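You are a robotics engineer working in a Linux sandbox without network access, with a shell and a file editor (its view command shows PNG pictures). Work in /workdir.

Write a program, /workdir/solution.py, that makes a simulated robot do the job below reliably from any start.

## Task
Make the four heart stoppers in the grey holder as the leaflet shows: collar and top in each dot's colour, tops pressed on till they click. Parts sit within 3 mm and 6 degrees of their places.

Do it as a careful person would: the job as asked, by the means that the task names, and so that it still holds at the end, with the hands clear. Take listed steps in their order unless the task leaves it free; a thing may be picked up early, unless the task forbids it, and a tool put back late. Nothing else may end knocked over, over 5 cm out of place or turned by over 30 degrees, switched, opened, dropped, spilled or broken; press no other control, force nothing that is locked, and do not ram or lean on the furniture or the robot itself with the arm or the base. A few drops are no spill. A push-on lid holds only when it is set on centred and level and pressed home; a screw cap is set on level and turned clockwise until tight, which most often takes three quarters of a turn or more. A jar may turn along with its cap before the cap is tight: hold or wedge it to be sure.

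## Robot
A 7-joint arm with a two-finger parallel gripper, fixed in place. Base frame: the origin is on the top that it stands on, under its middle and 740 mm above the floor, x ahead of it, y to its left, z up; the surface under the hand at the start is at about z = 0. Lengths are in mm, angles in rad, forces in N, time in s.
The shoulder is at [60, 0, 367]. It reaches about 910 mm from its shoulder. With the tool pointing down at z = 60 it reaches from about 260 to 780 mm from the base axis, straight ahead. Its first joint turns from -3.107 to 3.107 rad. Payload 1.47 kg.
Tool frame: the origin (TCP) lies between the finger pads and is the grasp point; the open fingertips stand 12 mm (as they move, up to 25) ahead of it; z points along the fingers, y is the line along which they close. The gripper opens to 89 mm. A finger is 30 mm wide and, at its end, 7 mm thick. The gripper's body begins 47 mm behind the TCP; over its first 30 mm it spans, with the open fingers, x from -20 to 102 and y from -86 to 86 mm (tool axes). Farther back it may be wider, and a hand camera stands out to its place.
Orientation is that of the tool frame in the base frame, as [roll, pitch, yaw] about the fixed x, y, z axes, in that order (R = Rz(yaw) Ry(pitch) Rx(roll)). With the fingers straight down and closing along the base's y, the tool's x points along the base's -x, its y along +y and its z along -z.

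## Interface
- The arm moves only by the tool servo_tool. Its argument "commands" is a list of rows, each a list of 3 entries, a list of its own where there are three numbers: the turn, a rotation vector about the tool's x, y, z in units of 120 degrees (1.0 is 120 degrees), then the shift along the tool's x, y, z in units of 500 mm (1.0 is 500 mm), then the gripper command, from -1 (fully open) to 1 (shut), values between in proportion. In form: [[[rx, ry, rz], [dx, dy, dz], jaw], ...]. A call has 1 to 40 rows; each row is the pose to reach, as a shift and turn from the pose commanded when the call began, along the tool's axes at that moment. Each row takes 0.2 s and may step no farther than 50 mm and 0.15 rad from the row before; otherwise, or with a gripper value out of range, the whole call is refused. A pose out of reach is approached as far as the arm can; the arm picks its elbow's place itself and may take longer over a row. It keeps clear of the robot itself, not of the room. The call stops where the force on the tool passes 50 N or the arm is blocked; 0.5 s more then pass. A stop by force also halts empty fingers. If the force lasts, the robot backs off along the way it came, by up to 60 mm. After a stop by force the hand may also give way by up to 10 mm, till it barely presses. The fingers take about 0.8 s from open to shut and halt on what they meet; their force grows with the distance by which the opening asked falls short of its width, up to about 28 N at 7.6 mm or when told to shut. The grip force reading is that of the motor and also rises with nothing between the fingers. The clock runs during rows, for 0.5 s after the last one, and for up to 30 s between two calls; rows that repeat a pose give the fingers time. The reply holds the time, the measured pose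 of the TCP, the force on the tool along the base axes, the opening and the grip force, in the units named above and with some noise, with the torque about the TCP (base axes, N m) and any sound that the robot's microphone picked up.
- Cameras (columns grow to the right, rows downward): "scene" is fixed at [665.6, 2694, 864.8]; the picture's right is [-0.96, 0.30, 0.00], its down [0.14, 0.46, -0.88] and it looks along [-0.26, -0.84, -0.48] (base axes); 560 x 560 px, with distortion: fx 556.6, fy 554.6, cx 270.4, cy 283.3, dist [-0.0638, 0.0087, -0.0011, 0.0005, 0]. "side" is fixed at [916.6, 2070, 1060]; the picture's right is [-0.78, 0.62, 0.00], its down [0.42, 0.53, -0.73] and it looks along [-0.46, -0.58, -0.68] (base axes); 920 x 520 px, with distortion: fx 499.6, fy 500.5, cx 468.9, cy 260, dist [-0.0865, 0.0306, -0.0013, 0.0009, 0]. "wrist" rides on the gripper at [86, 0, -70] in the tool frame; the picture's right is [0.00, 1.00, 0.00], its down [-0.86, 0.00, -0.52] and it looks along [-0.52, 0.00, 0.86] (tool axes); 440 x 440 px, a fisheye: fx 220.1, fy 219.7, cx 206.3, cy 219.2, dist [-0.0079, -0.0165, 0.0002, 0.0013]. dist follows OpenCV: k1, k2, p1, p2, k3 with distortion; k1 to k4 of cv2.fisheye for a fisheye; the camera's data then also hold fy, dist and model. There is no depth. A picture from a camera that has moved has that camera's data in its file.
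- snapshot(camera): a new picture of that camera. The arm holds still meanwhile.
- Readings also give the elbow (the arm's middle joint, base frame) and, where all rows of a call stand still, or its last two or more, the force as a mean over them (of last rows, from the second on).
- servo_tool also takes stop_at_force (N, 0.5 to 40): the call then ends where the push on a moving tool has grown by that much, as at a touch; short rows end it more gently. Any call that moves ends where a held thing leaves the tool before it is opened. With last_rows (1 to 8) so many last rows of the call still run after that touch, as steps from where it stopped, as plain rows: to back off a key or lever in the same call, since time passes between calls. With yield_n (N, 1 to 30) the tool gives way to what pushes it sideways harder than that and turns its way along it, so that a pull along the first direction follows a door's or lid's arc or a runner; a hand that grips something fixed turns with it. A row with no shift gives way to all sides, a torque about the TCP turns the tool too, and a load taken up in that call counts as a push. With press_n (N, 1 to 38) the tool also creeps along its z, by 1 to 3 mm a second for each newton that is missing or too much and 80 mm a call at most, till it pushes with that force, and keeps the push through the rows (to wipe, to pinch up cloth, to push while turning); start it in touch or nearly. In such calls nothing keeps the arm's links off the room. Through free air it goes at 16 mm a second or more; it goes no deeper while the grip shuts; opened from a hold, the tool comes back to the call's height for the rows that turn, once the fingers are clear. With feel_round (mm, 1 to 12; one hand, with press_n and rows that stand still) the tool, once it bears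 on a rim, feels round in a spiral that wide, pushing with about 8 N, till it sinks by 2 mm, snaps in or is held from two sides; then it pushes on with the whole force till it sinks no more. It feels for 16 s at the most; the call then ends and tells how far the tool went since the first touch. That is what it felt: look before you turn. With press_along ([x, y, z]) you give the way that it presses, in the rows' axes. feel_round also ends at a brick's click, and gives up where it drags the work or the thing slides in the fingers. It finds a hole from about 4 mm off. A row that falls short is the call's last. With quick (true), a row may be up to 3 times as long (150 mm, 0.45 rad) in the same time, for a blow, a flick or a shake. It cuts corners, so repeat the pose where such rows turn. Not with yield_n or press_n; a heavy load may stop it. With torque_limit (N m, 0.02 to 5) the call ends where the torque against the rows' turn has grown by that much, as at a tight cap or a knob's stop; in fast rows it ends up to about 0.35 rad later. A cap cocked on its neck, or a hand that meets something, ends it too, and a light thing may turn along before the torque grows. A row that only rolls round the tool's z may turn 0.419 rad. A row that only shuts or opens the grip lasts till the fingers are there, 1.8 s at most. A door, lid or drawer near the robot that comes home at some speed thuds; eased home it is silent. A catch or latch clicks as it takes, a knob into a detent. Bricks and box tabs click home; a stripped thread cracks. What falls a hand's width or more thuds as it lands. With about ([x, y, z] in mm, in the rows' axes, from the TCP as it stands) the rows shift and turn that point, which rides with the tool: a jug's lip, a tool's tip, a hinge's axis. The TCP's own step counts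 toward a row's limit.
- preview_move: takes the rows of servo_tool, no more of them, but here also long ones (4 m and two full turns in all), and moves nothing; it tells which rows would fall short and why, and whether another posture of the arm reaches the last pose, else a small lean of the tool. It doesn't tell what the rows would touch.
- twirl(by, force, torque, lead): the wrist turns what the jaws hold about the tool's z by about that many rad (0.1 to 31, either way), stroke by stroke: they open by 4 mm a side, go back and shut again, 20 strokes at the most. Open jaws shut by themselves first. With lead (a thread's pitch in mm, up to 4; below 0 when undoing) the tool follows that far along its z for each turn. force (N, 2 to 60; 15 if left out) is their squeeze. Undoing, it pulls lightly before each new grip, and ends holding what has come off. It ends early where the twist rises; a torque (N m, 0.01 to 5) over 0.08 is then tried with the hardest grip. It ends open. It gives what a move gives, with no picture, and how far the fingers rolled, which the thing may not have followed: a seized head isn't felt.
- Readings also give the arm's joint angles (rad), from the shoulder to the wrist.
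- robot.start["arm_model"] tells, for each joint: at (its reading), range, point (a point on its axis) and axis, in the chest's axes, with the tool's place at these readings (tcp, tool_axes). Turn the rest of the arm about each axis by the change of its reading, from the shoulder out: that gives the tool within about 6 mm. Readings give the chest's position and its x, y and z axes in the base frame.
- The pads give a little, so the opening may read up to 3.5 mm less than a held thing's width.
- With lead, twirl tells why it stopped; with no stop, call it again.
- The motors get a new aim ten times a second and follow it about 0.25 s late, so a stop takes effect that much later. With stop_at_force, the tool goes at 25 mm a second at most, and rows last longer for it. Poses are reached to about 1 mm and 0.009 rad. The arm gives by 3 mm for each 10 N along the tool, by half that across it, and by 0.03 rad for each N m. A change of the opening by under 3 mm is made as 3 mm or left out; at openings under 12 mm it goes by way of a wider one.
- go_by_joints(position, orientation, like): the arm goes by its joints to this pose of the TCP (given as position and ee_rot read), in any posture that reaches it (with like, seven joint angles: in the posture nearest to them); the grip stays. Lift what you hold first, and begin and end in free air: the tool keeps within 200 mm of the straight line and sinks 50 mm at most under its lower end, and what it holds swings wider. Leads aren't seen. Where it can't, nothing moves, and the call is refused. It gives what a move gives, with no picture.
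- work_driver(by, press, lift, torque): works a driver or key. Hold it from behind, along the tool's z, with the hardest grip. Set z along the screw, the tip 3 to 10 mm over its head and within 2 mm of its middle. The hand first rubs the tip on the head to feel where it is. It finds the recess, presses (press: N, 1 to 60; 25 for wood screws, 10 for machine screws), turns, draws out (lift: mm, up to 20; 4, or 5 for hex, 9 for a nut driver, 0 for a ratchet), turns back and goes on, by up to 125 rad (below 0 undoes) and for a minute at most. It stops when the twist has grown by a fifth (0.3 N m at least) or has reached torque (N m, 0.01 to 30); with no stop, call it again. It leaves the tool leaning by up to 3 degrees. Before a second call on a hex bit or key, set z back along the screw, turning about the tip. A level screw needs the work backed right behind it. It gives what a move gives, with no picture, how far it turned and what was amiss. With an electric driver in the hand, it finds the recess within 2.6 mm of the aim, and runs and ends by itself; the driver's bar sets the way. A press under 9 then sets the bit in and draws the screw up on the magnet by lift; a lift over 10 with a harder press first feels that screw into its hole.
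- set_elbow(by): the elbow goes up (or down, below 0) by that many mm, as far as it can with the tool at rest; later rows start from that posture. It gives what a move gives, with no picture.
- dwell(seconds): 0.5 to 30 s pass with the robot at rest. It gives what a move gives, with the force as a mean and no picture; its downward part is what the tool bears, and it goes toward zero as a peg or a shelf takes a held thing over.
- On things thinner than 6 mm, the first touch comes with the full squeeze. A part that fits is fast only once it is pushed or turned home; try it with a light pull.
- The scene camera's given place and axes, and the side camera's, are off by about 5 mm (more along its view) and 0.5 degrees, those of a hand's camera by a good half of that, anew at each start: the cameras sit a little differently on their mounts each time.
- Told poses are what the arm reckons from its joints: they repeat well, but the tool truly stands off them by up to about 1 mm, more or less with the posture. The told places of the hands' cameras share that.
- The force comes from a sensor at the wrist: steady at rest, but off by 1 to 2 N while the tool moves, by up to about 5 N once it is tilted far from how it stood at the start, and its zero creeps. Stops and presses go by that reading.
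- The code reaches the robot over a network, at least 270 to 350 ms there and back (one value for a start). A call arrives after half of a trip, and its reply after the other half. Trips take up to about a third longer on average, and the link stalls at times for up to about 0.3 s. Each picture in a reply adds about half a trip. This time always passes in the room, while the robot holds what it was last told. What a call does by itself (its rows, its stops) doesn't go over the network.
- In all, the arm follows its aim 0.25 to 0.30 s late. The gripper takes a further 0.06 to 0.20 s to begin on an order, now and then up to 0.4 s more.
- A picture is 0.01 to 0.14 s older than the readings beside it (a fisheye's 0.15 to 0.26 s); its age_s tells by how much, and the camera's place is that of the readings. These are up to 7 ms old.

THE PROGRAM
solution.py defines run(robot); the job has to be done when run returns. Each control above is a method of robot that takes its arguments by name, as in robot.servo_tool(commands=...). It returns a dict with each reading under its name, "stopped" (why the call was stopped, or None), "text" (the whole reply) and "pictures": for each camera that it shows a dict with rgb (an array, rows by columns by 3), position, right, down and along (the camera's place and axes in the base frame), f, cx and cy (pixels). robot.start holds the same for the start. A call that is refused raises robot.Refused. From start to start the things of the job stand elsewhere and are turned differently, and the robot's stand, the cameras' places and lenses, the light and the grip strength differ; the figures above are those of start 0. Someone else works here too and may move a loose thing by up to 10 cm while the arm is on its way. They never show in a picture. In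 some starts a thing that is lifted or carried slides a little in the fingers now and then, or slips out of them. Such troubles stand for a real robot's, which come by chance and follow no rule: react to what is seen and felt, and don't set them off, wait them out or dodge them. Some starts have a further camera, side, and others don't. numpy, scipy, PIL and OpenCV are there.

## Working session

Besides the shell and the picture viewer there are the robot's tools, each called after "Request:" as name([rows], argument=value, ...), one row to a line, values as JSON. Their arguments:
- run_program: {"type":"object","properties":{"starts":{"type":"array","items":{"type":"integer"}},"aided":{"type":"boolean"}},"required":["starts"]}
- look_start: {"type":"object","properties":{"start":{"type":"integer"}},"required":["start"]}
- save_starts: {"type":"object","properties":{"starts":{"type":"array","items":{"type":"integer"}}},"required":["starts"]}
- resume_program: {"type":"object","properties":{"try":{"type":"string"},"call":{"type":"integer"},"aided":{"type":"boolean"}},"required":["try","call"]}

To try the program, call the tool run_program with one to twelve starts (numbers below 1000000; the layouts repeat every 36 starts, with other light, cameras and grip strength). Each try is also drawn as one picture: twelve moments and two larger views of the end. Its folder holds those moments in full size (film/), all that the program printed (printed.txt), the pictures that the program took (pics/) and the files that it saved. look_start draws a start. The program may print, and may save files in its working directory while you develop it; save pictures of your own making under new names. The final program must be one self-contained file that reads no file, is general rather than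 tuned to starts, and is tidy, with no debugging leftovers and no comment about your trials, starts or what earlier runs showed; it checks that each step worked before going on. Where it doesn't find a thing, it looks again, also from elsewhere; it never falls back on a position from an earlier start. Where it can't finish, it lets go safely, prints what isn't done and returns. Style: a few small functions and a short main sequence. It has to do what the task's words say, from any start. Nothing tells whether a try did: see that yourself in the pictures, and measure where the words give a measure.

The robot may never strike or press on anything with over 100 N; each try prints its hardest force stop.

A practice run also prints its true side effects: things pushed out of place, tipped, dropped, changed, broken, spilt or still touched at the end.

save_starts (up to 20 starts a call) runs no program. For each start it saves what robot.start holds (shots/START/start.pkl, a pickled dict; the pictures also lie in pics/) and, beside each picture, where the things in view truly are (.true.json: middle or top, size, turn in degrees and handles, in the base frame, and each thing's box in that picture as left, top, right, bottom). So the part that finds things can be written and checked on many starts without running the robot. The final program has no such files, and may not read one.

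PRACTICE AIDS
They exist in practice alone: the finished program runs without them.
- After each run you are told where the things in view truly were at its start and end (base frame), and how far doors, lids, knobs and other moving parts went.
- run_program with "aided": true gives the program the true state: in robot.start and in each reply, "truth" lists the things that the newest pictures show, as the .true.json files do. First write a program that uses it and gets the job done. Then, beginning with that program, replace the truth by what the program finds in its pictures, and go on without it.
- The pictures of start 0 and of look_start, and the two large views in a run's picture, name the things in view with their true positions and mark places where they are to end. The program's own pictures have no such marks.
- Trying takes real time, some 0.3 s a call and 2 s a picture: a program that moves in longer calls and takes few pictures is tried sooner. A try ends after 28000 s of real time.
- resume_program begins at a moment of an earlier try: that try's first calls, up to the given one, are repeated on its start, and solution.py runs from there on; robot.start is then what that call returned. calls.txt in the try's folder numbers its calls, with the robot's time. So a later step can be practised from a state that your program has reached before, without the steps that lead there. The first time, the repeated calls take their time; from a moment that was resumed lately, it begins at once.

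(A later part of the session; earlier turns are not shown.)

Request:
run_program(starts=[201,194,204,210,212,184], aided=true)

```text
start 201: the program ran to its end; ended at 2641 s after 847 calls; force stops 0; side effects: none; picture: runs/032_start201/film.png
truly, at the start (base frame, mm): stopper holder middle [257.0, 328.0, 20.0], turned -84.0 degrees; steel stopper middle [331.0, 725.0, 36.0], turned 176.0 degrees; red collar middle [365.0, 624.0, 6.0], turned 23.0 degrees; steel stopper middle [142.0, 510.0, 13.0], turned 150.0 degrees; yellow collar middle [161.0, 457.0, 6.0], turned 77.0 degrees; steel stopper middle [495.0, 590.0, 36.0], turned 75.0 degrees; steel stopper middle [219.0, 493.0, 36.0], turned -129.0 degrees; purple collar middle [347.0, 341.0, 6.0], turned -107.0 degrees; red heart top middle [387.0, 277.0, 10.0], turned 175.0 degrees; yellow heart top middle [124.0, 392.0, 21.0], turned -90.0 degrees; teal heart top middle [288.0, 10.0, 10.0], turned -50.0 degrees; purple heart top middle [310.0, 131.0, 26.0], turned 47.0 degrees; peg board middle [268.0, 115.0, 14.0], turned -90.0 degrees; stopper leaflet middle [531.0, 334.0, 133.0], turned -89.0 degrees; drilled block middle [230.0, 590.0, 19.0], turned -93.0 degrees
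truly, at the end (base frame, mm): stopper holder middle [257.0, 328.0, 20.0], turned -84.0 degrees; steel stopper middle [254.0, 421.0, 42.0], turned 49.0 degrees; red collar middle [254.0, 421.0, 60.0], turned 13.0 degrees; steel stopper middle [266.0, 297.0, 42.0], turned -84.0 degrees; yellow collar middle [260.0, 360.0, 60.0], turned 68.0 degrees; steel stopper middle [272.0, 235.0, 42.0], turned -67.0 degrees; teal collar middle [266.0, 296.0, 60.0], turned 22.0 degrees; steel stopper middle [259.0, 360.0, 42.0], turned -154.0 degrees; purple collar middle [272.0, 235.0, 60.0], turned -102.0 degrees; red heart top middle [254.0, 421.0, 91.0], turned -85.0 degrees; yellow heart top middle [259.0, 360.0, 91.0], turned -85.0 degrees; teal heart top middle [266.0, 297.0, 91.0], turned 96.0 degrees; purple heart top middle [272.0, 235.0, 91.0], turned 96.0 degrees; peg board middle [268.0, 115.0, 14.0], turned -90.0 degrees; stopper leaflet middle [531.0, 334.0, 133.0], turned -89.0 degrees; drilled block middle [231.0, 591.0, 19.0], turned -93.0 degrees
Setback: none of the parts needed next can be found and gripped
Setback: the stopper is no longer where it was
Setback: none of the parts needed next can be found and gripped
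Setback: none of the parts needed next can be found and gripped
All four heart stoppers are made.
real 2314 wait 839 cpu 1245 pics 276 clock 2640.8 MB 631 leaflet still

start 194: the program ran to its end; ended at 1100 s after 428 calls; force stops 0; side effects: none; picture: runs/032_start194/film.png
truly, at the start (base frame, mm): stopper holder middle [266.0, 272.0, 20.0], turned -93.0 degrees; steel stopper middle [381.0, 247.0, 36.0], turned -95.0 degrees; red collar middle [169.0, 266.0, 6.0], turned -172.0 degrees; steel stopper middle [206.0, 480.0, 36.0], turned -150.0 degrees; yellow collar middle [65.0, 369.0, 6.0], turned 84.0 degrees; steel stopper middle [104.0, 533.0, 36.0], turned -52.0 degrees; teal collar middle [28.0, 302.0, 6.0], turned 177.0 degrees; steel stopper middle [273.0, 607.0, 36.0], turned 20.0 degrees; purple collar middle [129.0, 468.0, 6.0], turned 107.0 degrees; red heart top middle [392.0, 0.0, 10.0], turned 0.0 degrees; yellow heart top middle [82.0, 251.0, 10.0], turned 1.0 degrees; teal heart top middle [243.0, -11.0, 26.0], turned -176.0 degrees; purple heart top middle [395.0, 163.0, 10.0], turned -115.0 degrees; stopper leaflet middle [532.0, 250.0, 133.0], turned -90.0 degrees; peg board middle [206.0, -17.0, 14.0], turned -84.0 degrees; drilled block middle [343.0, 465.0, 19.0], turned -90.0 degrees
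truly, at the end (base frame, mm): stopper holder middle [266.0, 272.0, 20.0], turned -93.0 degrees; steel stopper middle [267.0, 178.0, 42.0], turned -111.0 degrees; red collar middle [278.0, 363.0, 60.0], turned 171.0 degrees; steel stopper middle [277.0, 364.0, 42.0], turned -167.0 degrees; yellow collar middle [274.0, 302.0, 60.0], turned 53.0 degrees; steel stopper middle [274.0, 302.0, 42.0], turned -83.0 degrees; teal collar middle [271.0, 240.0, 60.0], turned 129.0 degrees; steel stopper middle [271.0, 240.0, 42.0], turned -76.0 degrees; purple collar middle [267.0, 177.0, 60.0], turned 75.0 degrees; red heart top middle [277.0, 364.0, 91.0], turned -93.0 degrees; yellow heart top middle [274.0, 302.0, 91.0], turned -93.0 degrees; teal heart top middle [271.0, 240.0, 91.0], turned -93.0 degrees; purple heart top middle [267.0, 178.0, 91.0], turned -93.0 degrees; stopper leaflet middle [532.0, 250.0, 133.0], turned -90.0 degrees; drilled block middle [343.0, 465.0, 19.0], turned -90.0 degrees; peg board middle [206.0, -17.0, 14.0], turned -84.0 degrees
All four heart stoppers are made.
real 749 wait 376 cpu 173 pics 123 clock 1099.4 MB 569 leaflet still

start 204: the program ran to its end; ended at 975 s after 393 calls; force stops 0; side effects: none; picture: runs/032_start204/film.png
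truly, at the start (base frame, mm): stopper holder middle [290.0, 231.0, 20.0], turned -86.0 degrees; steel stopper middle [181.0, 580.0, 36.0], turned 51.0 degrees; red collar middle [354.0, 572.0, 6.0], turned 85.0 degrees; steel stopper middle [391.0, 184.0, 36.0], turned -165.0 degrees; yellow collar middle [405.0, 318.0, 6.0], turned -23.0 degrees; steel stopper middle [205.0, 361.0, 36.0], turned 173.0 degrees; teal collar middle [459.0, 597.0, 6.0], turned 173.0 degrees; steel stopper middle [106.0, 444.0, 36.0], turned 4.0 degrees; purple collar middle [226.0, 417.0, 6.0], turned 52.0 degrees; red heart top middle [253.0, -36.0, 26.0], turned 39.0 degrees; yellow heart top middle [435.0, 217.0, 10.0], turned 179.0 degrees; teal heart top middle [363.0, -78.0, 10.0], turned -145.0 degrees; purple heart top middle [411.0, 296.0, 18.0], turned 19.0 degrees; peg board middle [259.0, -8.0, 14.0], turned -96.0 degrees; stopper leaflet middle [583.0, 280.0, 133.0], turned -90.0 degrees
truly, at the end (base frame, mm): stopper holder middle [290.0, 231.0, 20.0], turned -86.0 degrees; steel stopper middle [293.0, 262.0, 42.0], turned 38.0 degrees; red collar middle [290.0, 324.0, 60.0], turned 104.0 degrees; steel stopper middle [302.0, 139.0, 42.0], turned -160.0 degrees; yellow collar middle [293.0, 262.0, 60.0], turned -33.0 degrees; steel stopper middle [289.0, 324.0, 42.0], turned -169.0 degrees; teal collar middle [298.0, 201.0, 60.0], turned 42.0 degrees; steel stopper middle [298.0, 200.0, 42.0], turned -49.0 degrees; purple collar middle [302.0, 140.0, 60.0], turned -3.0 degrees; red heart top middle [289.0, 324.0, 91.0], turned -86.0 degrees; yellow heart top middle [293.0, 262.0, 91.0], turned -86.0 degrees; teal heart top middle [298.0, 200.0, 91.0], turned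 -86.0 degrees; purple heart top middle [302.0, 139.0, 91.0], turned -86.0 degrees; stopper leaflet middle [583.0, 280.0, 133.0], turned -90.0 degrees; drilled block middle [393.0, 465.0, 19.0], turned -90.0 degrees; peg board middle [259.0, -8.0, 14.0], turned -96.0 degrees
All four heart stoppers are made.
real 717 wait 332 cpu 180 pics 115 clock 974.4 MB 339 leaflet still

start 210: the program ran to its end; ended at 1114 s after 454 calls; force stops 0; side effects: none; picture: runs/032_start210/film.png
truly, at the start (base frame, mm): stopper holder middle [91.0, 267.0, 20.0], turned -1.0 degrees; steel stopper middle [330.0, 195.0, 36.0], turned 137.0 degrees; red collar middle [275.0, 172.0, 6.0], turned 167.0 degrees; steel stopper middle [371.0, 556.0, 36.0], turned 113.0 degrees; yellow collar middle [11.0, 445.0, 6.0], turned 166.0 degrees; steel stopper middle [160.0, 431.0, 36.0], turned 133.0 degrees; teal collar middle [130.0, 493.0, 6.0], turned 58.0 degrees; steel stopper middle [8.0, 378.0, 36.0], turned 153.0 degrees; purple collar middle [320.0, 557.0, 6.0], turned -169.0 degrees; red heart top middle [270.0, -87.0, 10.0], turned -102.0 degrees; yellow heart top middle [137.0, 361.0, 10.0], turned 2.0 degrees; teal heart top middle [340.0, -97.0, 10.0], turned 145.0 degrees; purple heart top middle [321.0, 313.0, 10.0], turned -39.0 degrees; stopper leaflet middle [475.0, 313.0, 133.0], turned -90.0 degrees; drilled block middle [293.0, 465.0, 19.0], turned -90.0 degrees
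truly, at the end (base frame, mm): stopper holder middle [91.0, 267.0, 20.0], turned -1.0 degrees; steel stopper middle [122.0, 273.0, 42.0], turned 153.0 degrees; red collar middle [-1.0, 276.0, 60.0], turned -179.0 degrees; steel stopper middle [-1.0, 275.0, 42.0], turned 22.0 degrees; yellow collar middle [61.0, 274.0, 60.0], turned 150.0 degrees; steel stopper middle [184.0, 273.0, 42.0], turned 148.0 degrees; teal collar middle [121.0, 273.0, 60.0], turned 58.0 degrees; steel stopper middle [61.0, 273.0, 42.0], turned 169.0 degrees; purple collar middle [184.0, 273.0, 60.0], turned 177.0 degrees; red heart top middle [-1.0, 275.0, 91.0], turned -1.0 degrees; yellow heart top middle [61.0, 273.0, 91.0], turned 180.0 degrees; teal heart top middle [122.0, 273.0, 91.0], turned 179.0 degrees; purple heart top middle [184.0, 273.0, 91.0], turned 0.0 degrees; drilled block middle [293.0, 465.0, 19.0], turned -90.0 degrees; stopper leaflet middle [475.0, 313.0, 133.0], turned -90.0 degrees
All four heart stoppers are made.
real 729 wait 389 cpu 158 pics 124 clock 1114.0 MB 517 leaflet still

start 212: the program ran to its end; ended at 1541 s after 633 calls; force stops 0; side effects: none; picture: runs/032_start212/film.png
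truly, at the start (base frame, mm): stopper holder middle [462.0, -302.0, 20.0], turned -178.0 degrees; steel stopper middle [669.0, -253.0, 36.0], turned -147.0 degrees; red collar middle [714.0, -134.0, 6.0], turned 14.0 degrees; steel stopper middle [720.0, -278.0, 36.0], turned 15.0 degrees; yellow collar middle [526.0, -391.0, 6.0], turned 132.0 degrees; steel stopper middle [454.0, -155.0, 36.0], turned -52.0 degrees; teal collar middle [351.0, -402.0, 6.0], turned 87.0 degrees; steel stopper middle [745.0, -397.0, 36.0], turned -84.0 degrees; purple collar middle [397.0, -204.0, 6.0], turned 88.0 degrees; red heart top middle [100.0, -313.0, 20.0], turned -74.0 degrees; yellow heart top middle [392.0, -422.0, 10.0], turned 166.0 degrees; teal heart top middle [221.0, -431.0, 10.0], turned 74.0 degrees; purple heart top middle [561.0, -411.0, 14.0], turned -163.0 degrees; stopper leaflet middle [458.0, -577.0, 133.0], turned 180.0 degrees; peg board middle [168.0, -249.0, 14.0], turned -173.0 degrees; drilled block middle [665.0, -393.0, 19.0], turned 180.0 degrees
truly, at the end (base frame, mm): stopper holder middle [462.0, -302.0, 20.0], turned -178.0 degrees; steel stopper middle [554.0, -303.0, 42.0], turned -161.0 degrees; red collar middle [554.0, -303.0, 60.0], turned 3.0 degrees; steel stopper middle [492.0, -306.0, 42.0], turned 0.0 degrees; yellow collar middle [492.0, -306.0, 60.0], turned 150.0 degrees; steel stopper middle [430.0, -308.0, 42.0], turned -80.0 degrees; teal collar middle [431.0, -308.0, 60.0], turned 120.0 degrees; steel stopper middle [368.0, -312.0, 42.0], turned -15.0 degrees; purple collar middle [368.0, -312.0, 60.0], turned 76.0 degrees; red heart top middle [554.0, -303.0, 91.0], turned 3.0 degrees; yellow heart top middle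 [492.0, -306.0, 91.0], turned 2.0 degrees; teal heart top middle [430.0, -308.0, 91.0], turned 3.0 degrees; purple heart top middle [368.0, -312.0, 91.0], turned 2.0 degrees; peg board middle [168.0, -249.0, 14.0], turned -173.0 degrees; stopper leaflet middle [458.0, -577.0, 133.0], turned 180.0 degrees
Setback: the red top is no longer where it was
Setback: the purple top could not be gripped
Setback: the yellow top left the fingers
All four heart stoppers are made.
real 1058 wait 505 cpu 344 pics 206 clock 1540.6 MB 402 leaflet still

start 184: the program ran to its end; ended at 1150 s after 464 calls; force stops 0; side effects: none; picture: runs/032_start184/film.png
truly, at the start (base frame, mm): stopper holder middle [208.0, 300.0, 20.0], turned -90.0 degrees; steel stopper middle [76.0, 497.0, 36.0], turned -116.0 degrees; red collar middle [318.0, 270.0, 6.0], turned -166.0 degrees; steel stopper middle [56.0, 617.0, 36.0], turned -133.0 degrees; yellow collar middle [48.0, 384.0, 6.0], turned -132.0 degrees; steel stopper middle [412.0, 550.0, 36.0], turned -111.0 degrees; teal collar middle [129.0, 355.0, 6.0], turned -143.0 degrees; steel stopper middle [183.0, 509.0, 36.0], turned 35.0 degrees; purple collar middle [315.0, 333.0, 6.0], turned -168.0 degrees; red heart top middle [349.0, 4.0, 10.0], turned -151.0 degrees; yellow heart top middle [286.0, 176.0, 10.0], turned -7.0 degrees; teal heart top middle [106.0, 351.0, 18.0], turned -91.0 degrees; purple heart top middle [33.0, 301.0, 10.0], turned -75.0 degrees; drilled block middle [293.0, 515.0, 19.0], turned -90.0 degrees; tall poured block middle [127.0, 825.0, 21.0], turned 10.0 degrees
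truly, at the end (base frame, mm): stopper holder middle [208.0, 300.0, 20.0], turned -90.0 degrees; steel stopper middle [213.0, 393.0, 42.0], turned -131.0 degrees; red collar middle [214.0, 394.0, 60.0], turned -150.0 degrees; steel stopper middle [214.0, 268.0, 42.0], turned -90.0 degrees; yellow collar middle [213.0, 330.0, 60.0], turned -132.0 degrees; steel stopper middle [213.0, 206.0, 42.0], turned -155.0 degrees; teal collar middle [214.0, 268.0, 60.0], turned 126.0 degrees; steel stopper middle [213.0, 330.0, 42.0], turned 51.0 degrees; purple collar middle [213.0, 206.0, 60.0], turned -167.0 degrees; red heart top middle [213.0, 393.0, 91.0], turned -90.0 degrees; yellow heart top middle [213.0, 330.0, 91.0], turned -90.0 degrees; teal heart top middle [214.0, 268.0, 91.0], turned -90.0 degrees; purple heart top middle [213.0, 206.0, 91.0], turned 90.0 degrees; stopper leaflet middle [482.0, 300.0, 133.0], turned -90.0 degrees; drilled block middle [293.0, 515.0, 19.0], turned -90.0 degrees; peg board middle [218.0, 65.0, 14.0], turned -90.0 degrees
All four heart stoppers are made.
real 735 wait 391 cpu 173 pics 132 clock 1150.1 MB 598 leaflet still
```

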